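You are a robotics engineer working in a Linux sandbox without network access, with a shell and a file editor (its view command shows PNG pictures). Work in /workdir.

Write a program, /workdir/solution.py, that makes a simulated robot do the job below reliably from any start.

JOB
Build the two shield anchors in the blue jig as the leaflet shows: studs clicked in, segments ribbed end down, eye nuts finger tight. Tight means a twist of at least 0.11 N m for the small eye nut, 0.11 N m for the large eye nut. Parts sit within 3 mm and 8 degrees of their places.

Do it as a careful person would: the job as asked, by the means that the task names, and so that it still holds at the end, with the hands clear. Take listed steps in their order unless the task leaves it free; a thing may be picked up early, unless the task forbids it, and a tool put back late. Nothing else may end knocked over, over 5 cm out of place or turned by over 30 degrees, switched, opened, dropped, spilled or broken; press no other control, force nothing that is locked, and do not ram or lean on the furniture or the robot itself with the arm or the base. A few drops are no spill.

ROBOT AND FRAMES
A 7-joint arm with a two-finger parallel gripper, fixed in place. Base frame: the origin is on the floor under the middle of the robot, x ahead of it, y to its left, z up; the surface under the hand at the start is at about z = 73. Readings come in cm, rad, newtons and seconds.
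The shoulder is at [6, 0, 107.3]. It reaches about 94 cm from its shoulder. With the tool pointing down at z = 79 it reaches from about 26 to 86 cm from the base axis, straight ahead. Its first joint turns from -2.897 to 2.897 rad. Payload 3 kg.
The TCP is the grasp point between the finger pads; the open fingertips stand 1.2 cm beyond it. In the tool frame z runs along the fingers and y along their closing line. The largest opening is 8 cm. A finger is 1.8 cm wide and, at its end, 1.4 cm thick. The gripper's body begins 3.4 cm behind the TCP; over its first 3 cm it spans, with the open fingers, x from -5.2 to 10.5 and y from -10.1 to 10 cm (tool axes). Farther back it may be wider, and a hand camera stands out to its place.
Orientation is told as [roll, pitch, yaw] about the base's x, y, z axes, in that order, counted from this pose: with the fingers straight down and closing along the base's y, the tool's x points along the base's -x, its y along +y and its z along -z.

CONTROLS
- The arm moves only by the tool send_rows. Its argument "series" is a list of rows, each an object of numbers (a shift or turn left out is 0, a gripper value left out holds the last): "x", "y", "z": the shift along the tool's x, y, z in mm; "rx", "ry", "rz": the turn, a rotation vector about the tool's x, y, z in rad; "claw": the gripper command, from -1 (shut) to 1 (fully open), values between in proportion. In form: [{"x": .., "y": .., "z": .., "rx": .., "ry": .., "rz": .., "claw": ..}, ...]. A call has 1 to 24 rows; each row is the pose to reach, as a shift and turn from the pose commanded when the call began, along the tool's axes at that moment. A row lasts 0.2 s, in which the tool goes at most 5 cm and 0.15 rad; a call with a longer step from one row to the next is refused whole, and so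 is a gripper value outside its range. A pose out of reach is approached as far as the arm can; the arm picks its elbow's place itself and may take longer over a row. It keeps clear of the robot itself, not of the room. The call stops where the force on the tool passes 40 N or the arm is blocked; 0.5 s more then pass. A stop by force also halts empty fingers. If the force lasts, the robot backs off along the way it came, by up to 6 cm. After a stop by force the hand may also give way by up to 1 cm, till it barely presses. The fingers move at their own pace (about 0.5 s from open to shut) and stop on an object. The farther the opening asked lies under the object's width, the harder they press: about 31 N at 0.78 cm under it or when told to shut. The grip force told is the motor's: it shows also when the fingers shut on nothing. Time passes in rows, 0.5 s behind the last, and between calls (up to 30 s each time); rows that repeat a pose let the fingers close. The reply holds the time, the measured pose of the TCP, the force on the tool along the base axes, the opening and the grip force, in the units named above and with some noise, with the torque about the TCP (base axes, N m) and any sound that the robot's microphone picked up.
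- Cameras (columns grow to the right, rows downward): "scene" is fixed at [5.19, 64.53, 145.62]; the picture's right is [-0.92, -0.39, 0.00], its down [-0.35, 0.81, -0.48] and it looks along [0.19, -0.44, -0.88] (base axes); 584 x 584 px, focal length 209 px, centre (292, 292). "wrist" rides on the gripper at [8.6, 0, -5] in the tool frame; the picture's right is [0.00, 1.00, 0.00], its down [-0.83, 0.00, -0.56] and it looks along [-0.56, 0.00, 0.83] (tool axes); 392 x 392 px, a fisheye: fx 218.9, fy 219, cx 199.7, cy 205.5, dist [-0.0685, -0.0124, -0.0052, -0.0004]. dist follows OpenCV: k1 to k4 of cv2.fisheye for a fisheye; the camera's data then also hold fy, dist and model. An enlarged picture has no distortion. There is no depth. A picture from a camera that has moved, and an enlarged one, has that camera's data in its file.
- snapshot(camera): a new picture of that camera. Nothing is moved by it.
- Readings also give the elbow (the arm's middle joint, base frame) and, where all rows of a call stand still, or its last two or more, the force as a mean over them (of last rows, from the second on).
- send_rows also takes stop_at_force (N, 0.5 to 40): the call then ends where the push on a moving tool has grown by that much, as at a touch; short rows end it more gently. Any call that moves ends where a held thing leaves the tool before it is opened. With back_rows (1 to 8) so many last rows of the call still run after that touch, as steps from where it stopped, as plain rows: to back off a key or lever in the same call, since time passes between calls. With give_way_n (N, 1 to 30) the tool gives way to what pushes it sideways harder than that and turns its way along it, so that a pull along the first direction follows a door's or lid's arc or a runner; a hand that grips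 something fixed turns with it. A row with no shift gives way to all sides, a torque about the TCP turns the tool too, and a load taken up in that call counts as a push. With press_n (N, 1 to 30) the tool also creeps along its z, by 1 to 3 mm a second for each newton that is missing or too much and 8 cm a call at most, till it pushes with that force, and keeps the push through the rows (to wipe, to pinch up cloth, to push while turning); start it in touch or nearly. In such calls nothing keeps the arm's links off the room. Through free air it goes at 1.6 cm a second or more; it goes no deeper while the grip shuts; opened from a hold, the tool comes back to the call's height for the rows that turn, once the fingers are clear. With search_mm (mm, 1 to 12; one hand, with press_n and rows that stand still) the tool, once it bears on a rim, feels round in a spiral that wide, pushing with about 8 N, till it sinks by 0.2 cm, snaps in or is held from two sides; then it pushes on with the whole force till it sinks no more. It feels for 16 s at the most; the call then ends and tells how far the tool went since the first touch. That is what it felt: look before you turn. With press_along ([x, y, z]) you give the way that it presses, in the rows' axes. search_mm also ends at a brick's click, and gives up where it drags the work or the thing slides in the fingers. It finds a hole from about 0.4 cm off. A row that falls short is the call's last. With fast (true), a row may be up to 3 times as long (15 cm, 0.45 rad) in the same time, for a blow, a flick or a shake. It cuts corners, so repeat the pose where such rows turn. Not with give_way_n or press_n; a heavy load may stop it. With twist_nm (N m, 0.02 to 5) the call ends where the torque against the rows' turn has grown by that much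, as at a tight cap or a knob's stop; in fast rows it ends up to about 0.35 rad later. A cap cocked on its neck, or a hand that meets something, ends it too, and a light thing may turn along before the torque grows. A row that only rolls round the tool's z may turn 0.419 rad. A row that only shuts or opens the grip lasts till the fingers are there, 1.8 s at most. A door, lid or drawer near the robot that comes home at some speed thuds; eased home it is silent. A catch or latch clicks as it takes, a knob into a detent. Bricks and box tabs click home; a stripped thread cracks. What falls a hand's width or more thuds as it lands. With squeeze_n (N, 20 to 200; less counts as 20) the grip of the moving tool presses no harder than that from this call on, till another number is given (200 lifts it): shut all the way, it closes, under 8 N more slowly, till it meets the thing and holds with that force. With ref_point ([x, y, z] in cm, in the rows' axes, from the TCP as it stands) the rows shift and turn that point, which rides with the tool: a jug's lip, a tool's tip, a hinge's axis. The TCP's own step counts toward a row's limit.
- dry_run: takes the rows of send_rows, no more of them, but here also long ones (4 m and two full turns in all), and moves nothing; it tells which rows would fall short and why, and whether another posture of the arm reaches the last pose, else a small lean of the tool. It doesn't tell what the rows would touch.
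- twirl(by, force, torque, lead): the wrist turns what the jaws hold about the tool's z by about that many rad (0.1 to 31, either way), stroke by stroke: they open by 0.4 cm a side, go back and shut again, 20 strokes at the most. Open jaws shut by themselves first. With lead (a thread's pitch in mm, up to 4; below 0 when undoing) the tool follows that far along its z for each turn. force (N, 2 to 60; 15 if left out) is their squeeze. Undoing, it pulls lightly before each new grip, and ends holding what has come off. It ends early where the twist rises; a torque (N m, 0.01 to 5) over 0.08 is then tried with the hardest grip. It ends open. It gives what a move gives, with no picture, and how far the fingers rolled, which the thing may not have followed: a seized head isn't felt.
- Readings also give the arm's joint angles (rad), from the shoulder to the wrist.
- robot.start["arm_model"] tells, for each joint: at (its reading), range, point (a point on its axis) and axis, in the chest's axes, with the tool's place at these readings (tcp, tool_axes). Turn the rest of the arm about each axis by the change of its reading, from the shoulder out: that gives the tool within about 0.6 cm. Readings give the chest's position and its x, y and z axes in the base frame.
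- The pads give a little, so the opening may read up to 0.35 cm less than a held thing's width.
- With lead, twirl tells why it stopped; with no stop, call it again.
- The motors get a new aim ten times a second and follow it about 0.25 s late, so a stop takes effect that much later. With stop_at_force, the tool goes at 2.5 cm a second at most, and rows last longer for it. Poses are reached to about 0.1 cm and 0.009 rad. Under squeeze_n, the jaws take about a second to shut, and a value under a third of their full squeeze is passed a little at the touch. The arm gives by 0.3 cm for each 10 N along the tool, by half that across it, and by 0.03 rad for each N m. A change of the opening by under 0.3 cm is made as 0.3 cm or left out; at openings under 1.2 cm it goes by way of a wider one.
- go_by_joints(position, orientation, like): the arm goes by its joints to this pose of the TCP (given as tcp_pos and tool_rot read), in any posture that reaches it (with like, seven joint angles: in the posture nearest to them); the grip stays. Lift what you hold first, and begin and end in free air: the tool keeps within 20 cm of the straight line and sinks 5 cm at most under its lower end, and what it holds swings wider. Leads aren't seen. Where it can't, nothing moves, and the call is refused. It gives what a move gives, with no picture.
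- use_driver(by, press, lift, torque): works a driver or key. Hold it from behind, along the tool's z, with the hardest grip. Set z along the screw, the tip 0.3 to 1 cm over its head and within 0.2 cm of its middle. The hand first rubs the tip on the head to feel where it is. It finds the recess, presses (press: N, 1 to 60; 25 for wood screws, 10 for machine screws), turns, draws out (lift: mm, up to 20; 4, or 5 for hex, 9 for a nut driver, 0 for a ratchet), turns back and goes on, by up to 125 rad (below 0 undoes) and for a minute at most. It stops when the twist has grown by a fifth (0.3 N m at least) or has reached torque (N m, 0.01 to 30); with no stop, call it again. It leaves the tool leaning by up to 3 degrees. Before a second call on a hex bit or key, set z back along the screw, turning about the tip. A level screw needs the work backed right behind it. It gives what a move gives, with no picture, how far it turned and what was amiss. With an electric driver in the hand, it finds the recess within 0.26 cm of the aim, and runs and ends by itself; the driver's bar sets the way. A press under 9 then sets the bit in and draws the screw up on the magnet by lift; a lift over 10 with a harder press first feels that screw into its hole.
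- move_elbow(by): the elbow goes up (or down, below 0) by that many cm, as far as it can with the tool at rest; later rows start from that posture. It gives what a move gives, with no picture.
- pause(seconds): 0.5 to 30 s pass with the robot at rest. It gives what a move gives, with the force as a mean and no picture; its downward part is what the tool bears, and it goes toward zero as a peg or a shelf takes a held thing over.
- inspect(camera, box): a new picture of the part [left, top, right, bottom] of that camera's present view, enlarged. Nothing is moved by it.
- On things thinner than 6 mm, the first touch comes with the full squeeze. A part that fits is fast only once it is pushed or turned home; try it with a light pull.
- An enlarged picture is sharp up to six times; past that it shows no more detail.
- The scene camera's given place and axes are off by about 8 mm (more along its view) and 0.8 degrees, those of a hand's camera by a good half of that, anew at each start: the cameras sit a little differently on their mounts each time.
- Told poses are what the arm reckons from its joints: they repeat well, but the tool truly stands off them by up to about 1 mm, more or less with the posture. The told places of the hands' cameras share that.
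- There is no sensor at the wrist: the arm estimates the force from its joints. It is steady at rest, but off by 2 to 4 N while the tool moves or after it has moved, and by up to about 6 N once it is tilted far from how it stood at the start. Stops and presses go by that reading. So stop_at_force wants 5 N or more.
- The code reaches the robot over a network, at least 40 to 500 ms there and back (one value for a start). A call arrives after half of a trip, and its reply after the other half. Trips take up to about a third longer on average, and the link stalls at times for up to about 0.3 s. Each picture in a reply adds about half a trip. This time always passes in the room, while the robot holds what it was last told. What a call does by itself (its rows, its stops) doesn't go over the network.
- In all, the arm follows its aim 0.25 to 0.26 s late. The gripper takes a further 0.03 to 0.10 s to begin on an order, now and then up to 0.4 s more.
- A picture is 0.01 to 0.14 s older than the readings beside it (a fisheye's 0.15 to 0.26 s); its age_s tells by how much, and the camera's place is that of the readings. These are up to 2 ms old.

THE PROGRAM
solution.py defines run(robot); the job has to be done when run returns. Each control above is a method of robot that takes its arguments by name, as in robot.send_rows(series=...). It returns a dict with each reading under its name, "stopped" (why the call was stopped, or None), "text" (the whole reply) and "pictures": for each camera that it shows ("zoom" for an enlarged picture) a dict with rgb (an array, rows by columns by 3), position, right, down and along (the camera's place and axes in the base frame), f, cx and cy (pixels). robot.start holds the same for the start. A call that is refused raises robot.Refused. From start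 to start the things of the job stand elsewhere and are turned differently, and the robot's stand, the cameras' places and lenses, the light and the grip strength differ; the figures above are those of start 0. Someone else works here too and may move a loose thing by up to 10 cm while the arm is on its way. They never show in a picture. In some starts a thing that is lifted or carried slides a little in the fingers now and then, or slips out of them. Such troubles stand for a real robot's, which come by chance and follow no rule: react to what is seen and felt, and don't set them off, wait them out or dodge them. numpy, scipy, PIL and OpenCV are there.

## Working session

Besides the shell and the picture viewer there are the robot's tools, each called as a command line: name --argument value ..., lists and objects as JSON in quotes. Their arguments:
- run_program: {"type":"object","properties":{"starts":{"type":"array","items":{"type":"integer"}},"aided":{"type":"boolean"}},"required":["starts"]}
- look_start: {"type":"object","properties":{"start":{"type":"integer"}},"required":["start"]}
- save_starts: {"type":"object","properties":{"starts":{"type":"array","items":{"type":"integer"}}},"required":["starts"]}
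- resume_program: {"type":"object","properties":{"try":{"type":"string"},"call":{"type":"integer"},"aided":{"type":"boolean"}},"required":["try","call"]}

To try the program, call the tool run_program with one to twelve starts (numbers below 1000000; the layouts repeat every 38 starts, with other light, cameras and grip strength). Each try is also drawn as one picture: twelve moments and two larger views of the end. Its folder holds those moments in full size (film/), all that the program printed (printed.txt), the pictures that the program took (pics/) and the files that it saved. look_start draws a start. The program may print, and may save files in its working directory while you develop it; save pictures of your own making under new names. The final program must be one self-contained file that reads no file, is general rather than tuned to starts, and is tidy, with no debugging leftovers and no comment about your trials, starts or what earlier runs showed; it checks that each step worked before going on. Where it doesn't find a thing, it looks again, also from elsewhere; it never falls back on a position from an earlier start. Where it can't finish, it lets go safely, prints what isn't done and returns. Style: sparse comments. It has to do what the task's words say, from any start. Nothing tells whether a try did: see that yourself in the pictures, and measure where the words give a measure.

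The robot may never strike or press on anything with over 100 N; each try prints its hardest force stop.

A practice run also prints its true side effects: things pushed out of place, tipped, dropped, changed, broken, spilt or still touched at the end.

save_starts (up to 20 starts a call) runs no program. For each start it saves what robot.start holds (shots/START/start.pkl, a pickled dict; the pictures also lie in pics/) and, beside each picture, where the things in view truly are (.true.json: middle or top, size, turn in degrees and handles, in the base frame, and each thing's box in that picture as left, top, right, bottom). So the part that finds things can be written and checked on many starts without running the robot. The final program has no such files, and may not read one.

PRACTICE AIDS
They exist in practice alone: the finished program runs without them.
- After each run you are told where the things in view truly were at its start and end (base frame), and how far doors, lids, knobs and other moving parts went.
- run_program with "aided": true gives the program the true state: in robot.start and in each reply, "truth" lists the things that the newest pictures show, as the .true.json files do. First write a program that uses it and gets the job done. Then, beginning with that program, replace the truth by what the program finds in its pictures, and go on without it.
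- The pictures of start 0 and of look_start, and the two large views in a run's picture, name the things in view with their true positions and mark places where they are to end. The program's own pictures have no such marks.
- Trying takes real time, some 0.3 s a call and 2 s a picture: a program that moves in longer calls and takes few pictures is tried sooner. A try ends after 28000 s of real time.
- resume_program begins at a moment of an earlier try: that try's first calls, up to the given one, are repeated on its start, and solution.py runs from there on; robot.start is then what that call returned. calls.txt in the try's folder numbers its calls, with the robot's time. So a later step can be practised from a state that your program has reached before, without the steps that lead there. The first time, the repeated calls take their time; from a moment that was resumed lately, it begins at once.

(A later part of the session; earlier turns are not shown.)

```bash
cd /workdir && cat src/a_geom.py src/b_models.py src/c_kin.py
```

```text
"""Builds two shield anchors in the blue jig. Lengths are in cm, angles in rad."""
import collections
import contextlib
import functools
import itertools
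import warnings

import cv2
import numpy as np
from scipy import ndimage
from scipy.optimize import least_squares
from scipy.spatial.transform import Rotation

DEG = np.pi / 180
EX, EY, EZ = np.eye(3)


# ---------------------------------------------------------------- poses

def rot(vector):
    return cv2.Rodrigues(np.asarray(vector, float))[0]


def rotvec(matrix):
    return Rotation.from_matrix(matrix).as_rotvec()


def norm(v):
    return np.linalg.norm(v, axis=-1)


def unit(v):
    return v / np.maximum(norm(v), 1e-9)[..., None]


def heading(angle):
    return np.stack([np.cos(angle), np.sin(angle), np.zeros_like(angle)], -1)


def wrap(angle):
    return (angle + np.pi) % (2 * np.pi) - np.pi


def angle_between(a, b):
    return np.arccos(np.clip(unit(a) @ unit(b), -1, 1))


def turn_onto(a, b):
    axis = np.cross(a, b)
    if norm(axis) < 1e-6:
        axis = np.cross(a, EX if abs(a[0]) < 0.9 else EY)
    return rot(unit(axis) * angle_between(a, b))


class Pose:
    def __init__(self, p=(0, 0, 0), R=None):
        self.p = np.array(p, float)
        self.R = np.eye(3) if R is None else R

    def __matmul__(self, other):
        return Pose(self.p + self.R @ other.p, self.R @ other.R)

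    def __call__(self, points):
        return np.asarray(points) @ self.R.T + self.p

    def local(self, points):
        return (np.asarray(points) - self.p) @ self.R

    def inv(self):
        return Pose(-self.R.T @ self.p, self.R.T)

    def shifted(self, by):
        return Pose(self.p + by, self.R)

    def turned(self, R, about=None):
        about = self.p if about is None else about
        return Pose(about + R @ (self.p - about), R @ self.R)

    def toward(self, other, part):
        return Pose(self.p + part * (other.p - self.p),
                    self.R @ rot(part * rotvec(self.R.T @ other.R)))

    @property
    def z(self):
        return self.R[:, 2]


def near(a, b, shift, turn):
    return norm(a.p - b.p) < shift and norm(rotvec(a.R @ b.R.T)) < turn


def spins(count):
    return [Pose(R=rot(2 * np.pi * k / count * EZ)) for k in range(count)]


# ---------------------------------------------------------------- solids
# Each solid gives its signed distance and its edges (points, tangents) as seen from an eye.

def line_samples(a, b, step):
    a, b = np.asarray(a, float), np.asarray(b, float)
    n = max(1, int(round(norm(b - a) / step)))
    return a + np.outer((np.arange(n) + 0.5) / n, b - a), np.tile(unit(b - a), (n, 1))


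def join(pieces):
    return tuple(np.concatenate(column) for column in zip(*pieces))


class Lathe:
    """An anticlockwise (radius, height, crease) profile swept about z by +-half from +x."""
    CELL = 0.02

    def __init__(self, profile, half=np.pi, at=(0, 0, 0), step=0.25):
        self.profile = np.array(profile, float)
        self.half, self.at, self.step = half, np.array(at, float), step
        corners = self.profile[:, :2]
        self.sides = list(zip(corners, np.roll(corners, -1, 0)))
        pieces = []
        for r, z, crease in self.profile:
            if crease:
                n = int(max(5, 2 * half * r / step * crease))
                a = ((np.arange(n) + 0.5) / n * 2 - 1) * half
                pieces.append((r * heading(a) + z * EZ, heading(a + np.pi / 2)))
        if half < np.pi:
            for a, b in self.sides:
                if norm(b - a) > 0.25:
                    pieces += [self.meridian(a, b, s * half) for s in (-1, 1)]
        self.creases = join(pieces)
        self.low = corners[:, 1].min() - 1
        size = (corners.max(0) - [0, self.low] + 1) / self.CELL
        mask = np.zeros((int(size[1]), int(size[0])), np.uint8)
        cv2.fillPoly(mask, [np.round((corners - [0, self.low]) / self.CELL).astype(np.int32)], 1)
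        edt = ndimage.distance_transform_edt
        self.field = ((edt(1 - mask) - np.maximum(edt(mask) - 1, 0)) * self.CELL).astype('f4')

    def meridian(self, a, b, angle):
        u = heading(angle)
        step = self.step * (1.5 if norm(b - a) > 1.5 else 0.8)
        return line_samples(a[0] * u + a[1] * EZ, b[0] * u + b[1] * EZ, step)

    def edges(self, eye):
        eye = eye - self.at
        pieces = [self.creases]
        rho, phi = np.hypot(*eye[:2]) + 1e-6, np.arctan2(eye[1], eye[0])
        for a, b in self.sides:
            if b[1] - a[1] > 0.25:
                c = (a[0] + (b[0] - a[0]) / (b[1] - a[1]) * (eye[2] - a[1])) / rho
                if abs(c) < 1:
                    angles = wrap(phi + np.arccos(c) * np.array([-1, 1]))
                    pieces += [self.meridian(a, b, x) for x in angles if abs(x) <= self.half]
        points, tangents = join(pieces)
        return points + self.at, tangents

    def distance(self, points):
        x, y, z = (points[..., k] - self.at[k] for k in range(3))
        r = np.sqrt(x * x + y * y)
        rows, cols = self.field.shape
        i = np.clip((z - self.low) / self.CELL + 0.5, 0, rows - 1).astype(int)
        j = np.minimum(r / self.CELL + 0.5, cols - 1).astype(int)
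        d = self.field[i, j]
        if self.half < np.pi:
            d = np.maximum(d, np.abs(y) * np.cos(self.half) - x * np.sin(self.half))
        return d

    def surface(self, step):
        points = []
        for a, b in self.sides:
            for r, z in np.linspace(a, b, int(norm(b - a) / step) + 1, endpoint=False):
                angles = np.linspace(-self.half, self.half, int(2 * self.half * r / step) + 2)
                points.append(r * heading(angles) + z * EZ + self.at)
        return np.concatenate(points)


class Hoop:
    """A torus in the xz plane that reaches +-half from its top."""

    def __init__(self, radius, tube, height, half):
        self.radius, self.tube, self.height, self.half = radius, tube, height, half

    def spine(self, step):
        a = np.linspace(-self.half, self.half, int(2 * self.half * self.radius / step) + 2)
        out = np.stack([np.sin(a), 0 * a, np.cos(a)], -1)
        return self.radius * out + self.height * EZ, out

    def edges(self, eye):
        centres, out = self.spine(0.3)
        along = np.cross(EY, out)
        v = eye - centres
        v -= along * np.sum(v * along, -1, keepdims=True)
        a = np.minimum(self.tube / norm(v), 1)[:, None]
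        side = np.sqrt(1 - a * a) * np.cross(along, unit(v))
        normals = np.concatenate([a * unit(v) + side, a * unit(v) - side])
        points = np.tile(centres, (2, 1)) + self.tube * normals
        return points, unit(np.cross(normals, eye - points))

    def distance(self, points):
        x, y, z = points[..., 0], points[..., 1], points[..., 2] - self.height
        d = np.sqrt((np.sqrt(x * x + z * z) - self.radius) ** 2 + y * y) - self.tube
        return np.maximum(d, np.abs(x) * np.cos(self.half) - z * np.sin(self.half))

    def surface(self, step):
        centres, out = self.spine(step)
        return np.concatenate([centres + self.tube * (np.cos(a) * out + np.sin(a) * EY)
                               for a in np.arange(8) * np.pi / 4])


class Box:
    def __init__(self, low, high, step=0.6):
        self.low, self.high, self.step = np.array(low, float), np.array(high, float), step
        self.corners = np.where(list(np.ndindex(2, 2, 2)), self.high, self.low)

    def creases(self):
        return join([line_samples(self.corners[k], self.corners[k + bit], self.step)
                     for k in range(8) for bit in (1, 2, 4) if not k & bit])

    def edges(self, eye):
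        return self.creases

    def distance(self, points):
        d = np.maximum(self.low - points, points - self.high)
        return np.maximum(np.maximum(d[..., 0], d[..., 1]), d[..., 2])

    def surface(self, step):
        axes = [np.linspace(a, b, int((b - a) / step) + 2) for a, b in zip(self.low, self.high)]
        faces = [np.meshgrid(*axes[:k], axes[k][[0, -1]], *axes[k + 1:]) for k in range(3)]
        return np.concatenate([np.stack(pair, -1).reshape(-1, 3) for pair in faces])


class Shape:
    def __init__(self, kind, solids, **dims):
        self.kind, self.solids = kind, solids
        self.__dict__.update(dims)
        self.points = np.concatenate([s.surface(0.25) for s in solids])
        self.middle = (self.points.min(0) + self.points.max(0)) / 2
        self.reach = norm(self.points - self.middle).max()

    def distance(self, points):
        return np.minimum.reduce([s.distance(points) for s in self.solids])

    def hides(self, points, eye, margin=-0.012):
        """Which points are hidden from the eye by this shape (all in its own frame)."""
        rays = unit(eye - points)
        nearest = np.sum((self.middle - points) * rays, -1)
        chord = (self.reach + 0.5) ** 2 - norm(self.middle - points) ** 2 + nearest ** 2
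        half = np.sqrt(np.maximum(chord, 0))
        first = np.maximum(nearest - half, 0.05)
        last = np.minimum(nearest + half, norm(eye - points))
        hit = np.flatnonzero(last > first)
        steps = np.linspace(0, 1, 40) ** np.where(first[hit] > 0.05, 1, 2)[:, None]
        t = first[hit, None] + steps * (last - first)[hit, None]
        hidden = np.zeros(len(points), bool)
        if len(hit):
            hidden[hit] = self.distance(points[hit, None] + t[..., None] * rays[hit, None]).min(1) < margin
        return hidden

    def edges(self, eye):
        points, tangents = join([s.edges(eye) for s in self.solids])
        seen = ~self.hides(points, eye)
        return points[seen], tangents[seen]


class Body:
    def __init__(self, shape, pose, score=0.0):
        self.shape, self.pose, self.score = shape, pose, score

    @property
    def middle(self):
        return self.pose(self.shape.middle)

    @property
    def points(self):
        return self.pose(self.shape.points)

    def turned(self, vector, about=None):
        return Body(self.shape, self.pose.turned(rot(vector), self.middle if about is None else about))

    def distance(self, points):
        return self.shape.distance(self.pose.local(points))

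    def hides(self, points, eye, margin):
        return self.shape.hides(self.pose.local(points), self.pose.local(eye), margin)


# ---------------------------------------------------------------- the things of the job

TABLE_Z = 73.0
BENCH_X, BENCH_Y = (-44, 58), (-25, 36)
CHEST_CORNER = (BENCH_X[0] - 2.5, 1, 22)
CUP_X = (-6.5, 6.5)
CUP_TOP = 4.9
PLATE_TOP = 1.3
BOARD_TOP = 0.9
PEG_SHOULDER = 1.7
RACK_TOP = 2.7
SLOTS_X = (-3.5, 1.5, -8.5)
SEGMENT_HALF = 54 * DEG
SIZES = ("small", "large")
ROUND = ("stud", "band", "ferrule", "washer")


def make_parts(size):
    r = (0.8, 1.0)[size]
    tall, long = (10.8, 12.3)[size], (7.4, 8.6)[size]
    inner, outer = r + 0.04, 1.5 * r + 0.22

    def part(kind, finish, solids, **dims):
        return Shape(kind, solids, size=size, finish=finish, name=f"{SIZES[size]} {kind}", **dims)

    def ring(kind, finish, hole, rim, height, bevel):
        profile = [(hole, bevel, 1), (rim, bevel, 1), (rim, height - bevel, 1), (hole, height - bevel, 1)]
        if kind == "ferrule":
            profile[:1] = [(hole, height - 0.3, 1), (rim - 0.14, height - 0.3, 0), (rim - 0.14, bevel, 1)]
        return part(kind, finish, [Lathe(profile)], rim=rim, height=height)

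    foot, neck, plain = ((1.17, 1.08, 7.22), (1.44, 1.31, 8.88))[size]
    stud = Lathe([(0, 0, 0), (foot, 0, 1), (neck, 1.58, 1), (r - 0.04, 1.58, 0), (r - 0.04, plain, 1),
                  (r, plain + 0.12, 0), (r, tall - 0.2, 0), (r - 0.14, tall, 2), (0, tall, 0)])
    ribs = [(outer, z, 0.5) for z in (0.95, 1.57, 2.19)]
    segment = Lathe([(inner + 0.2, 0, 1), (outer, 0, 1), *ribs, (outer, 3.25, 0), (outer + 0.16, 3.45, 0),
                     (outer + 0.16, 3.65, 1), (outer, 3.65, 0), (outer, long - 0.62, 0.6),
                     (outer - 0.22, long, 1.5), (inner, long, 1.5), (inner, 0.8, 0)], SEGMENT_HALF)
    collar = Lathe([(r, 0.04, 1), (2.2 * r, 0.04, 1), (2.2 * r, 1.6 * r - 0.04, 1), (r, 1.6 * r - 0.04, 1)])
    parts = [part("stud", "bronze", [stud], rim=r, height=tall),
             part("segment", "bronze", [segment], rim=outer, height=long, inner=inner),
             ring("band", "black", outer + 0.05, outer + 0.21, 1.0, 0.03),
             ring("ferrule", "steel", r + 0.055, outer + 0.19, 1.2, 0.01),
             ring("washer", "bronze", r + 0.05, outer + 0.58, 0.3, 0.04),
             part("eye nut", "bronze", [collar, Hoop(2.9 * r, 0.8 * r, 3.56 * r, 2.3)], rim=2.2 * r,
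                  height=7.26 * r, unit=r, pitch=r / 4)]
    return {p.kind: p for p in parts}


def make_jig():
    solids = [Box((-11, -4, 0), (11, 4, PLATE_TOP)), *[Box((x, -1.2, 0), (x + 2.3, 1.2, 0.6)) for x in (-13.3, 11)]]
    for x, r in zip(CUP_X, (2.3, 2.6)):
        solids.append(Lathe([(r - 0.86, PLATE_TOP, 0), (r, PLATE_TOP, 1), (r, CUP_TOP, 1), (r - 0.7, CUP_TOP, 1),
                             (r - 0.86, CUP_TOP - 0.14, 1)], at=(x, 0, 0), step=0.35))
    bolt = [(0, 0.6, 0), (0.5, 0.6, 0), (0.5, 1.0, 1), (0, 1.0, 0)]
    return Shape("jig", solids + [Lathe(bolt, at=(x, 0, 0)) for x in (-12.3, 12.3)])


def make_board(size):
    block, rack, ends, r = ((2.2, 1.3, 1.9, 0.6), (2.5, 1.4, 2.25, 0.8))[size]
    peg = [(0, BOARD_TOP, 0), (r + 0.5, BOARD_TOP, 0), (r + 0.5, PEG_SHOULDER, 0), (r, PEG_SHOULDER, 0), (r, 2.2, 1),
           (0, 2.2, 0)]
    return Shape("board", [Box((-11.5, -11, 0), (11.5, 11, BOARD_TOP)),
                           Box((-8.5 - ends, 8 - rack, BOARD_TOP), (1.5 + ends, 8 + rack, RACK_TOP)),
                           Box((7.5 - block, 8 - block, BOARD_TOP), (7.5 + block, 8 + block, RACK_TOP)),
                           Lathe(peg, at=(7, 0, 0))])


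class Drawing(Shape):
    """A shape that is recognised by the given lines alone."""

    def __init__(self, kind, solids, lines, step):
        super().__init__(kind, solids)
        self.lines = join([line_samples(a, b, step) for a, b in lines])

    def edges(self, eye):
        return self.lines


def finger_edges(opening):
    lines = [((0.88, 0.96, -0.45), (0.88, 0.96, 0.85)), ((0.8, 0.84, -0.53), (-0.8, 0.84, -0.53)),
             ((-0.88, 0.1, -0.53), (-0.88, 0.75, -0.53)), ((0.88, 0.1, 1.01), (0.88, 0.85, 1.01)),
             ((0.88, 0.88, -0.6), (0.88, 1.6, -1.7))] + opening / 2 * EY
    return Drawing("fingers", [Box((-1, -1, -1), (1, 1, 1))], [*lines, *lines * (1, -1, 1)], 0.07)


def make_leaflet():
    """It is drawn lying in its xy plane, with the middle of its lower edge at the origin."""
    lines = [((x, 0.8, 0), (x, 27, 0)) for x in (-21, -20.2, -6.73, 6.73, 20.2, 21)]
    lines += [((-20.2, y, 0), (20.2, y, 0)) for y in (0, 0.8, 9.55, 18.3, 27.05, 30.1)]
    return Drawing("leaflet", [Box((-21, 0, -0.3), (21, 30.1, 0))], lines, 1.5)


def make_chest():
    """The chest of drawers beside the table, from the near corner of its top."""
    lines = [((0, 0, 0), (-25, 0, 0)), ((0, 0, 0), (0, 25, 0))]
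    return Drawing("chest", [Box((-30, 0, -20), (0, 42, 0)), Box((-30, 8, 0), (-4, 42, 40))], lines, 1.0)


class Hand(Shape):
    """The fingers at an opening, and the gripper's body, as boxes in the tool frame."""
    BODY = [Box((-2.1, -10.3, -6.5), (2.1, 10.3, -3.4)), Box((-3.0, -10.3, -12.3), (3.0, 10.3, -6.0)),
            Box((-5.3, -1.7, -8.2), (0, 1.7, -4.1)), Box((6.8, -1.8, -8.4), (10.7, 1.8, -4.3)),
            Box((0, -1, -9.8), (8, 1, -6.5)), Box((-4.5, -8.8, -15.6), (4.5, 4.5, -10.3))]
    FINGER = [((-0.9, 0, -0.6), (0.9, 1.45, 1.2)), ((-1.0, 0.8, -1.4), (1.0, 2.15, -0.55)),
              ((-1.05, 1.3, -3.4), (1.05, 2.65, -1.4))]

    def __init__(self, opening):
        ends = [(np.array(box) + opening / 2 * EY) * (1, side, 1) for box in self.FINGER for side in (1, -1)]
        self.kind, self.solids = "hand", [Box(x.min(0), x.max(0)) for x in ends]
        self.middle, self.reach = np.array([0, 0, -1.0]), opening / 2 + 3.6

    def points(self):
        return np.concatenate([box.surface(0.4 if k < 2 else 0.8) for k, box in enumerate(self.solids)])


PARTS = [make_parts(size) for size in (0, 1)]
BOARDS = [make_board(size) for size in (0, 1)]
JIG = make_jig()
LEAFLET = make_leaflet()
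CHEST = make_chest()


def seats(frame, shape):
    """The poses in which a part sits in its place in the jig."""
    top = 3.0 + PARTS[shape.size]["segment"].height
    height = {"stud": 1.4, "segment": 3.0, "band": 6.65, "ferrule": top - 1.0, "washer": top + 0.2,
              "eye nut": top + 0.5}[shape.kind]
    seat = frame @ Pose((CUP_X[shape.size], 0, height), rot(90 * DEG * EZ))
    return [seat @ turn for turn in spins(3 if shape.kind == "segment" else 24)]


# ---------------------------------------------------------------- arm kinematics

TOOL_DOWN = np.diag([-1.0, 1.0, -1.0])


def tool_axes(yaw, lean=0.0):
    """Fingers down, then leant by lean to point along the heading yaw; the camera trails."""
    return rot(yaw * EZ) @ rot(-lean * EY) @ TOOL_DOWN


class Kinematics:
    STRETCHED = 0.62

    def __init__(self, start):
        model = start["arm_model"]
        chest = Pose(start["chest position"], np.array(start["chest axes"]).T)
        self.at = np.array(model["at"])
        self.points = chest(model["point"])
        self.axes = unit(np.array(model["axis"]) @ chest.R.T)
        self.tool = chest @ Pose(model["tcp"], rot(rotvec(np.array(model["tool_axes"]).T)))
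        self.low, self.high = (np.array(model["range"]) + [0.1, -0.1]).T
        self.low[3] = self.STRETCHED
        self.shoulder = self.points[0]
        self.cross = np.array([np.cross(np.eye(3), a) for a in self.axes])

    def bearing(self, point):
        return np.arctan2(point[1] - self.shoulder[1], point[0] - self.shoulder[0])

    def radius(self, point):
        return norm(point[..., :2] - self.shoulder[:2])

    def forward(self, q):
        """Tool points, tool axes, joint points and joint axes for rows of joint angles."""
        d = (q - self.at)[..., None, None]
        turns = np.eye(3) + np.sin(d) * self.cross + (1 - np.cos(d)) * (self.cross @ self.cross)
        R, p = np.tile(np.eye(3), (len(q), 1, 1)), np.tile(self.shoulder, (len(q), 1))
        points, axes = [], []
        for k, link in enumerate(np.diff([*self.points, self.tool.p], axis=0)):
            points.append(p)
            axes.append(R @ self.axes[k])
            R = R @ turns[:, k]
            p = p + R @ link
        return p, R @ self.tool.R, np.stack(points, 1), np.stack(axes, 1)

    def pose(self, q):
        p, R, _, _ = self.forward(q[None])
        return Pose(p[0], R[0])

    def solve(self, poses, seeds, relax=0.0, rounds=14):
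        """Joint angles near the seeds that reach the poses, and which of them do."""
        goal_p, goal_R = np.array([x.p for x in poses]), np.array([x.R for x in poses])
        q = np.array(seeds, float)
        for k in range(rounds + 1):
            p, R, points, axes = self.forward(q)
            error = np.c_[(goal_p - p) / 30, rotvec(goal_R @ R.transpose(0, 2, 1))]
            if k == rounds or (not relax and norm(error).max() < 1e-3):
                return q, norm(error) < 3e-3
            Jt = np.concatenate([np.cross(axes, p[:, None] - points) / 30, axes], -1)
            J = Jt.transpose(0, 2, 1)
            drift = -q * [0, 0, 1, 0, 0.1, 0, 0] * relax * (k < rounds - 6)
            rest = error[..., None] - J @ drift[..., None]
            step = drift + (Jt @ np.linalg.solve(J @ Jt + 2e-3 * np.eye(6), rest))[..., 0]
            step *= np.minimum(1, 0.6 / (np.abs(step).max(1, keepdims=True) + 1e-9))
            q = np.clip(q + step, self.low, self.high)

    def strain(self, q):
        room = np.minimum(q - self.low, self.high - q)
        return (q ** 2 @ [0, 0, 0.6, 0, 0.06, 0, 0] + 0.02 * (q[..., 6] + 0.8) ** 2
                + 4 * np.sum(np.maximum(0.3 - room, 0) ** 2, -1))

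    def postures(self, poses):
        """The easiest elbow-up posture for each pose and its strain (inf if out of reach)."""
        wrists = [(0, 1.0, 0.6), (0, 1.0, -2.2), (1.7, 0.8, -2.0), (-1.7, 0.8, 0.9), (1.7, 0.8, 0.9),
                  (-1.7, 0.8, -2.0)]
        seeds = [(self.bearing(x.p), 0.5, 0, 1.8, *w) for x in poses for w in wrists]
        q, ok = self.solve([x for x in poses for _ in wrists], seeds, 0.4, 22)
        strain = np.where(ok & (np.abs(q[:, 2]) < 0.9), self.strain(q), np.inf).reshape(len(poses), -1)
        return q.reshape(len(poses), -1, 7)[np.arange(len(poses)), strain.argmin(1)], strain.min(1)
```

```bash
cd /workdir && cat src/d_vision.py src/e_arm.py
```

```text
# ---------------------------------------------------------------- pictures and model fitting

class Picture:
    BINS = 8
    OUTSIDE = 255

    def __init__(self, data, mount=Pose(), fingers=None):
        axes = np.array([data["right"], data["down"], data["along"]]).T
        self.told = Pose(data["position"], rot(rotvec(axes)))
        self.pose = self.told @ mount
        self.f, self.centre = data["f"], np.array([data["cx"], data["cy"]]) - 0.5
        self.fisheye = data["dist"] if data.get("model") == "fisheye" else None
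        self.rgb = np.asarray(data["rgb"])
        self.size = np.array(self.rgb.shape[1::-1])
        self.fingers = fingers

    def pixels(self, points, pose=None):
        v = (pose or self.pose).local(points)
        if self.fisheye is None:
            return v[..., :2] / np.maximum(v[..., 2:], 0.1) * self.f + self.centre
        off = np.minimum(np.arctan2(norm(v[..., :2]), v[..., 2]), 1.4)
        off = off * np.polyval([*self.fisheye[::-1], 1], off * off)
        return unit(v[..., :2]) * off[..., None] * self.f + self.centre

    def shows(self, points, border=4):
        pixels = self.pixels(points)
        return np.all((pixels > border) & (pixels < self.size - 1 - border), -1)

    def scale(self, point):
        return self.f / max(self.pose.local(point)[2], 1)

    @property
    @functools.lru_cache(24)
    def tones(self):
        """Log brightness and two log colour ratios."""
        smooth = cv2.GaussianBlur(self.rgb.astype('f4'), (0, 0), 0.8)
        tones = np.log(smooth + 25) @ np.float32([[0.3, 0.5, 0.2], [2, -2, 0], [0, 1.5, -1.5]]).T
        tones[..., 1:] = cv2.GaussianBlur(tones[..., 1:], (0, 0), 0.9)
        return tones

    @property
    @functools.lru_cache(1)
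    def gradient(self):
        gx, gy = (cv2.Sobel(self.tones, -1, *order, scale=1 / 8) for order in ((1, 0), (0, 1)))
        a, b = np.sum(gx * gx - gy * gy, -1), 2 * np.sum(gx * gy, -1)
        return np.sqrt(np.hypot(a, b)), np.arctan2(b, a) / 2

    def grain(self):
        return max(float(np.percentile(self.gradient[0], 35)), 0.0025)

    def gaps(self):
        """For each edge direction, the distance to the nearest such edge in quarter pixels."""
        strength, angle = self.gradient
        strength = np.maximum(strength - 0.5 * cv2.GaussianBlur(strength, (0, 0), 3), 0) / self.grain
        dx, dy = (np.int16(30 * strength * f(angle)) for f in (np.cos, np.sin))
        edge = cv2.Canny(dx, dy, 45, 110, L2gradient=True) > 0
        gaps = np.full((self.BINS, *edge.shape), self.OUTSIDE, np.uint8)
        for k in range(self.BINS):
            alike = edge & (np.cos(2 * (angle - k * np.pi / self.BINS)) > np.cos(42 * DEG))
            gap = cv2.distanceTransform(np.uint8(~alike), cv2.DIST_L2, 3)
            gaps[k, 2:-2, 2:-2] = 4 * np.minimum(gap, 63)[2:-2, 2:-2]
        return gaps

    def blank(self, bodies):
        """Keeps the edges of these bodies out of the votes. Base plates count as ground."""
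        mask = np.zeros(self.rgb.shape[:2], np.uint8)
        for body in bodies:
            for solid in body.shape.solids[body.shape.kind in ("board", "jig"):]:
                points = body.pose(solid.surface(max(0.5, body.shape.reach / 10)))
                points = points[self.pose.local(points)[:, 2] > 2]
                if len(points):
                    cv2.fillConvexPoly(mask, cv2.convexHull(np.int32(self.pixels(points))), 1)
        self.gaps[:, cv2.dilate(mask, np.ones((5, 5))) > 0] = self.OUTSIDE

    def clutter(self, points):
        """How strongly edges of differing directions meet at each point; masked where it isn't seen."""
        pixels, shown = self.pixels(points), self.shows(points, 6)
        scale = self.scale(points[shown].mean(0)) if shown.any() else 1
        strength, angle = self.gradient
        weight = np.clip(strength / self.grain / 3 - 1, 0, 2) * (self.gaps[0] != self.OUTSIDE)
        total, cos, sin = (cv2.GaussianBlur(weight * x, (0, 0), scale) for x in (1, np.cos(2 * angle), np.sin(2 * angle)))
        return np.ma.array(self.sample(total - np.hypot(cos, sin), pixels) * scale / 2,
                           mask=~shown | (self.sample(self.gaps[0], pixels) == self.OUTSIDE))

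    def colour(self, body, others=()):
        """The body's brightness against the whole picture, and its warmth."""
        points = body.points[::len(body.shape.points) // 150 + 1]
        points = points[self.shows(points) & self.clear(points, [body, *others])]
        if not len(points):
            return None
        tones = np.median(self.sample(self.tones, self.pixels(points)[None])[0], axis=0)
        return tones[0] - np.median(self.tones[::8, ::8, 0]), tones[1] + tones[2]

    def sample(self, image, pixels):
        return cv2.remap(image, np.float32(pixels), None, cv2.INTER_LINEAR, borderMode=cv2.BORDER_REPLICATE)

    def normals(self, points, tangents):
        along = unit(self.pixels(points + 0.01 * tangents) - self.pixels(points))
        return along[:, ::-1] * (1, -1)

    def clear(self, points, others):
        seen = np.ones(len(points), bool)
        for other in others:
            seen &= ~other.hides(points, self.pose.p, -0.06)
        if self.fingers:
            seen &= ~self.fingers.hides(points, self.pose.p, 0.04)
        return seen

    def outline(self, body, others=()):
        points, tangents = body.shape.edges(body.pose.local(self.pose.p))
        points, tangents = body.pose(points), tangents @ body.pose.R.T
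        seen = self.clear(points, others)
        return points[seen], tangents[seen]

    def match(self, points, tangents, reach):
        """Pixels to the nearest good edge across each tangent, its quality, and pixels per cm of shift."""
        pixels, normals = self.pixels(points), self.normals(points, tangents)
        reach = max(2.0, reach * self.scale(points.mean(0)))
        steps = np.arange(-np.ceil(2 * reach) - 2, np.ceil(2 * reach) + 2.1, 0.5)
        line = pixels[:, None] + normals[:, None] * steps[:, None]
        along = normals[:, None, ::-1] * (1, -1)
        profile = sum(self.sample(self.tones, line + k * along) for k in (-3, -1.5, 0, 1.5, 3)) / 5
        slope = norm(profile[:, 2:] - profile[:, :-2])
        left, mid, right, steps = slope[:, :-2], slope[:, 1:-1], slope[:, 2:], steps[2:-2]
        quality = ((mid > left) & (mid >= right)) * mid ** 2 / (mid ** 2 + (2.5 * self.grain) ** 2)
        best = np.argmax(quality * mid ** 0.3 * np.exp(-0.5 * (steps / reach) ** 2), 1)
        at = np.arange(len(best)), best
        offsets = steps[best] + np.clip(0.25 * (right - left)[at] / ((2 * mid - left - right)[at] + 1e-9), -1, 1)
        gain = np.stack([np.sum((self.pixels(points + 0.01 * e) - pixels) * normals, 1) for e in np.eye(3)], 1)
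        return offsets, quality[at], gain * 100

    def votes(self, points, tangents, shifts, blur):
        """Edge support for the points at each shift, and how many of them lie in the picture."""
        normals = self.normals(points, tangents)
        bins = np.round(np.arctan2(normals[:, 1], normals[:, 0]) * self.BINS / np.pi).astype('i4') % self.BINS
        x, y, z = np.float32(self.pose.local(points)).T[:, None] + np.float32(shifts @ self.pose.R).T[..., None]
        zoom = np.float32(self.f) / np.maximum(z, 1)
        width, height = map(int, self.size)
        cols = np.clip(x * zoom + np.float32(self.centre[0] + 0.5), 0, width - 1).astype('i4')
        rows = np.clip(y * zoom + np.float32(self.centre[1] + 0.5), 0, height - 1).astype('i4')
        gaps = self.gaps.take((bins * height + rows) * width + cols)
        sigma = 4 * max(1.0, blur * self.scale(points.mean(0)))
        worth = np.exp(-0.5 * (np.arange(256, dtype='f4') / np.float32(sigma)) ** 2)
        worth[self.OUTSIDE] = 0
        return worth.take(gaps).sum(1), np.sum(gaps != self.OUTSIDE, 1)


def grid(reach, step):
    axes = [np.arange(-round(r / step), round(r / step) + 1) * step for r in reach]
    return np.stack(np.meshgrid(*axes, indexing='ij'), -1).reshape(-1, len(reach))


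def thin(points, tangents, count):
    keep = np.linspace(0, len(points) - 1, min(count, len(points))).astype(int)
    return points[keep], tangents[keep]


def slide(body, pictures, shifts, blur, others=(), count=90):
    """The body at the shift that the pictures' edges support best."""
    votes, seen = np.zeros(len(shifts)), np.full(len(shifts), 0.15 * count)
    for picture in pictures:
        points, tangents = picture.outline(body, others)
        near = picture.shows(points, -norm(shifts).max() * picture.scale(body.middle))
        if near.sum() > 8:
            more = picture.votes(*thin(points[near], tangents[near], count), shifts, blur)
            votes, seen = votes + more[0], seen + more[1]
    best = np.argmax(votes / seen)
    return Body(body.shape, body.pose.shifted(shifts[best]), (votes / seen)[best])


def edge_rows(picture, points, tangents, reach):
    """Robustly weighted least-squares terms of the edges in one picture, and their agreement."""
    offsets, quality, gain = picture.match(points, tangents, reach)
    scale = picture.scale(points.mean(0))
    sigma = max(0.7, 0.5 * reach * scale)
    weight = np.sqrt(quality / (1 + (offsets / sigma) ** 2) * min(1, 50 / len(points))) / sigma
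    agreement = quality * np.exp(-0.5 * (offsets / max(0.9, 0.02 * scale)) ** 2)
    return gain * weight[:, None], offsets * weight, agreement


def fit(body, pictures, spread, others=(), reach=0.25, axes=np.eye(3)):
    """Fits the pose to the edges. Spread is its prior error: shifts and turns along the given axes."""
    prior, pose = body.pose, body.pose
    frame = np.kron(np.eye(2), axes.T) / np.array(spread)[:, None]
    slack = np.zeros((len(pictures), 3))
    stiffness = np.repeat([25.0] * (len(pictures) - 1) + [100.0], 3)
    for k, part in enumerate((1, 1, 0.6, 0.6, 0.35, 0.2, 0.1, 0.1)):
        if k % 3 == 0:
            outlines = [picture.outline(Body(body.shape, pose), others) for picture in pictures]
            outlines = [(pose.local(points), tangents @ pose.R) for points, tangents in outlines]
        middle = pose(body.shape.middle)
        rows = [np.c_[frame, np.zeros((6, slack.size))], np.c_[np.zeros((slack.size, 6)), np.diag(stiffness)]]
        goals = [frame @ np.r_[body.middle - middle, rotvec(prior.R @ pose.R.T)], -stiffness * slack.ravel()]
        agreement = [np.zeros(10)]
        for n, (picture, (points, tangents)) in enumerate(zip(pictures, outlines)):
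            points, tangents = pose(points) + slack[n], tangents @ pose.R.T
            inside = picture.shows(points)
            if inside.sum() > 8:
                gain, offsets, agree = edge_rows(picture, points[inside], tangents[inside], max(reach * part, 0.03))
                rows.append(np.c_[gain, np.cross(points[inside] - middle, gain), np.kron(np.eye(len(slack))[n], gain)])
                goals.append(offsets)
                agreement.append(agree)
        A, b = np.concatenate(rows), np.concatenate(goals)
        step = np.linalg.solve(A.T @ A, A.T @ b)
        pose = pose.turned(rot(step[3:6]), middle).shifted(step[:3])
        slack += step[6:].reshape(-1, 3)
    if body.shape.kind in ROUND:
        pose.R = turn_onto(prior.z, pose.z) @ prior.R
    return Body(body.shape, pose, np.concatenate(agreement).mean())


def best_of(bodies):
    return max(bodies, key=lambda body: body.score)


def calibrate(jig, jig_pictures, finger_pictures):
    """The wrist camera's true pose on its told one, and the jig, from views of the jig and the fingers."""
    targets = [(p, jig, 1.6) for p in jig_pictures]
    targets += [(p, Body(finger_edges(opening), p.fingers.pose), 1.2) for p, opening in finger_pictures]
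    mount, pose, slack = Pose(), jig.pose, np.zeros((len(targets), 3))
    for picture, _ in finger_pictures:
        picture.fingers = None

    def placed(body):
        return Body(JIG, pose) if body is jig else body

    def adjust(terms):
        nonlocal mount, pose, slack
        spread = np.array([1.0] * 3 + [0.015] * 3 + [5, 5, 0.3, 0.002, 0.002, 0.1])
        stiffness = np.repeat([16.0 if body is jig else 60.0 for _, body, _ in targets], 3)
        rows = [np.diag(np.r_[1 / spread, stiffness])]
        error = np.r_[mount.p, rotvec(mount.R), pose.p - jig.pose.p, rotvec(pose.R @ jig.pose.R.T)]
        trust = 1 / np.sqrt(1 + np.repeat(norm(slack), 3) ** 2 * (stiffness / 3) ** 2)
        rows[0][12:] *= trust[:, None]
        goals = [-np.r_[error / spread, stiffness * trust * slack.ravel()]]
        for n, ((picture, body, _), (points, gain, offsets)) in enumerate(zip(targets, terms)):
            turned = gain @ picture.pose.R
            of_jig = np.c_[gain, np.cross(points - pose.p, gain)] * (body is jig)
            rows.append(np.c_[-turned, -np.cross(picture.pose.local(points), turned), of_jig,
                              np.kron(np.eye(len(slack))[n], gain)])
            goals.append(offsets)
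        A, b = np.concatenate(rows), np.concatenate(goals)
        step = np.linalg.solve(A.T @ A, A.T @ b)
        mount = mount @ Pose(step[:3], rot(step[3:6]))
        pose = pose.turned(rot(step[9:12])).shifted(step[6:9])
        slack = slack + step[12:].reshape(-1, 3)
        for picture, _, _ in targets:
            picture.pose = picture.told @ mount

    for wide in (1, 0.5, 0.2):
        for n, (picture, body, far) in enumerate(targets):
            step = wide * far / 12
            shifts = grid((wide * far, wide * far, wide * far / 3), step) * (1, 1, 4)
            shifts = shifts @ turn_onto(EZ, body.pose.p - picture.pose.p).T
            slack[n] = slide(placed(body), [picture], shifts, step).pose.p - placed(body).pose.p
        for reach in (0.2, 0.15, 0.1, 0.06, 0.04, 0.03):
            terms, scores = [], []
            for n, (picture, body, _) in enumerate(targets):
                points, tangents = body.shape.edges(placed(body).pose.local(picture.pose.p))
                points, tangents = placed(body).pose(points) + slack[n], tangents @ placed(body).pose.R.T
                inside = picture.shows(points)
                gain, offsets, agreement = edge_rows(picture, points[inside], tangents[inside], reach)
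                terms.append((points[inside], gain, offsets))
                scores.append(agreement.mean())
            adjust(terms)
    return mount, Body(JIG, pose, np.median(scores) * (np.median(norm(slack)) < 0.15))


def search(guesses, pictures, shifts, spread, others=(), axes=np.eye(3), keep=3):
    """Slides each guess over the shifts, and fits the most promising ones."""
    step = np.sort(norm(shifts - shifts[0]))[1]
    found = sorted((slide(guess, pictures, shifts, 0.6 * step, others) for guess in guesses), key=lambda b: -b.score)
    return best_of(fit(body, pictures, spread, others, 1.2 * step, axes) for body in found[:keep])


# ---------------------------------------------------------------- the robot

class Arm:
    def __init__(self, robot):
        self.robot, self.kin = robot, Kinematics(robot.start)
        self.sounds, self.slipped = [], False
        self.read(robot.start)
        self.aim = self.tool
        self.lens = Picture(robot.start["pictures"]["wrist"])
        self.told_mount, self.looks = self.tool.inv() @ self.lens.told, 1
        self.mount = Pose()

    def read(self, reply):
        self.reply = reply
        self.tool = Pose(reply["tcp_pos"], Rotation.from_euler("xyz", reply["tool_rot"]).as_matrix() @ TOOL_DOWN)
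        self.q = np.array(reply["joint angles"])
        self.opening = reply["gripper_width"]
        self.force = np.array(reply["wrist_force"])
        self.sounds += [line for line in reply["text"].splitlines() if line.startswith("heard")]
        self.slipped |= self.stopped_by("left the tool")
        return reply

    def stopped_by(self, cause):
        return cause in (self.reply["stopped"] or "")

    @property
    def empty(self):
        return self.slipped or self.opening < 0.4

    def heard(self, sound):
        return any(sound in line for line in self.sounds)

    @property
    def camera(self):
        return self.told_mount @ self.mount

    def rows(self, poses, opening=None, **options):
        """Sends the poses as rows; false if the tool was stopped or fell short."""
        series = []
        for pose in poses:
            step = self.aim.inv() @ pose
            series.append(dict(zip(("x", "y", "z", "rx", "ry", "rz"), map(float, [*10 * step.p, *rotvec(step.R)]))))
            if opening is not None:
                series[-1]["claw"] = float(np.clip(opening / 4 - 1, -1, 1))
        reply = self.read(self.robot.send_rows(series=series, **options))
        done = not reply["stopped"] and "out of reach" not in reply["text"]
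        self.aim = poses[-1] if done and "press_n" not in options else self.tool
        return done

    def move(self, goal, speed=15.0, **options):
        while True:
            turn = norm(rotvec(goal.R @ self.aim.R.T))
            count = int(max(norm(goal.p - self.aim.p) / (0.2 * speed), turn / 0.13)) + 1
            done = self.rows([self.aim.toward(goal, (k + 1) / count) for k in range(min(count, 24))], **options)
            if count <= 24 or not done:
                return done

    def trim(self):
        """Takes the present lag behind the commanded pose as lasting, as it does on a way that goes on."""
        self.aim = self.tool

    def grip(self, opening, **options):
        if not self.rows([self.aim], opening, **options):
            self.rows([self.aim], opening, **options)
        self.slipped = False

    def swing(self, goal, q):
        with warnings.catch_warnings():
            warnings.filterwarnings("ignore", "Gimbal lock")
            angles = Rotation.from_matrix(goal.R @ TOOL_DOWN).as_euler("xyz")
        reply = self.read(self.robot.go_by_joints(position=goal.p.tolist(), orientation=angles.tolist(),
                                                  like=q.tolist()))
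        self.aim = self.tool if reply["stopped"] else goal
        return not reply["stopped"]

    def viewpoint(self, target, distance, R, above=0.0):
        """The tool pose with axes R whose camera sees the target that angle above its middle."""
        return Pose(target - R @ self.camera(distance * rot(above * EX) @ EZ), R)

    def look(self, centre, radius):
        self.lens.pose = self.tool @ self.camera
        across = turn_onto(EZ, centre - self.lens.pose.p)
        pixels = self.lens.pixels(centre + radius * heading(np.arange(8) * np.pi / 4) @ across.T)
        middle = np.clip((pixels.min(0) + pixels.max(0)) / 2, 35, self.lens.size - 35)
        half = np.clip(np.ptp(pixels, axis=0).max() / 2, 33, min(*middle, *self.lens.size - middle))
        reply = self.robot.inspect(camera="wrist", box=[*map(float, middle - half), *map(float, middle + half)])
        picture = Picture(reply["pictures"]["zoom"], self.mount)
        self.looks += 1
        self.told_mount = self.told_mount.toward(self.tool.inv() @ picture.told, 1 / self.looks)
        picture.fingers = Body(Hand(self.opening), picture.told @ self.told_mount.inv())
        return picture
```

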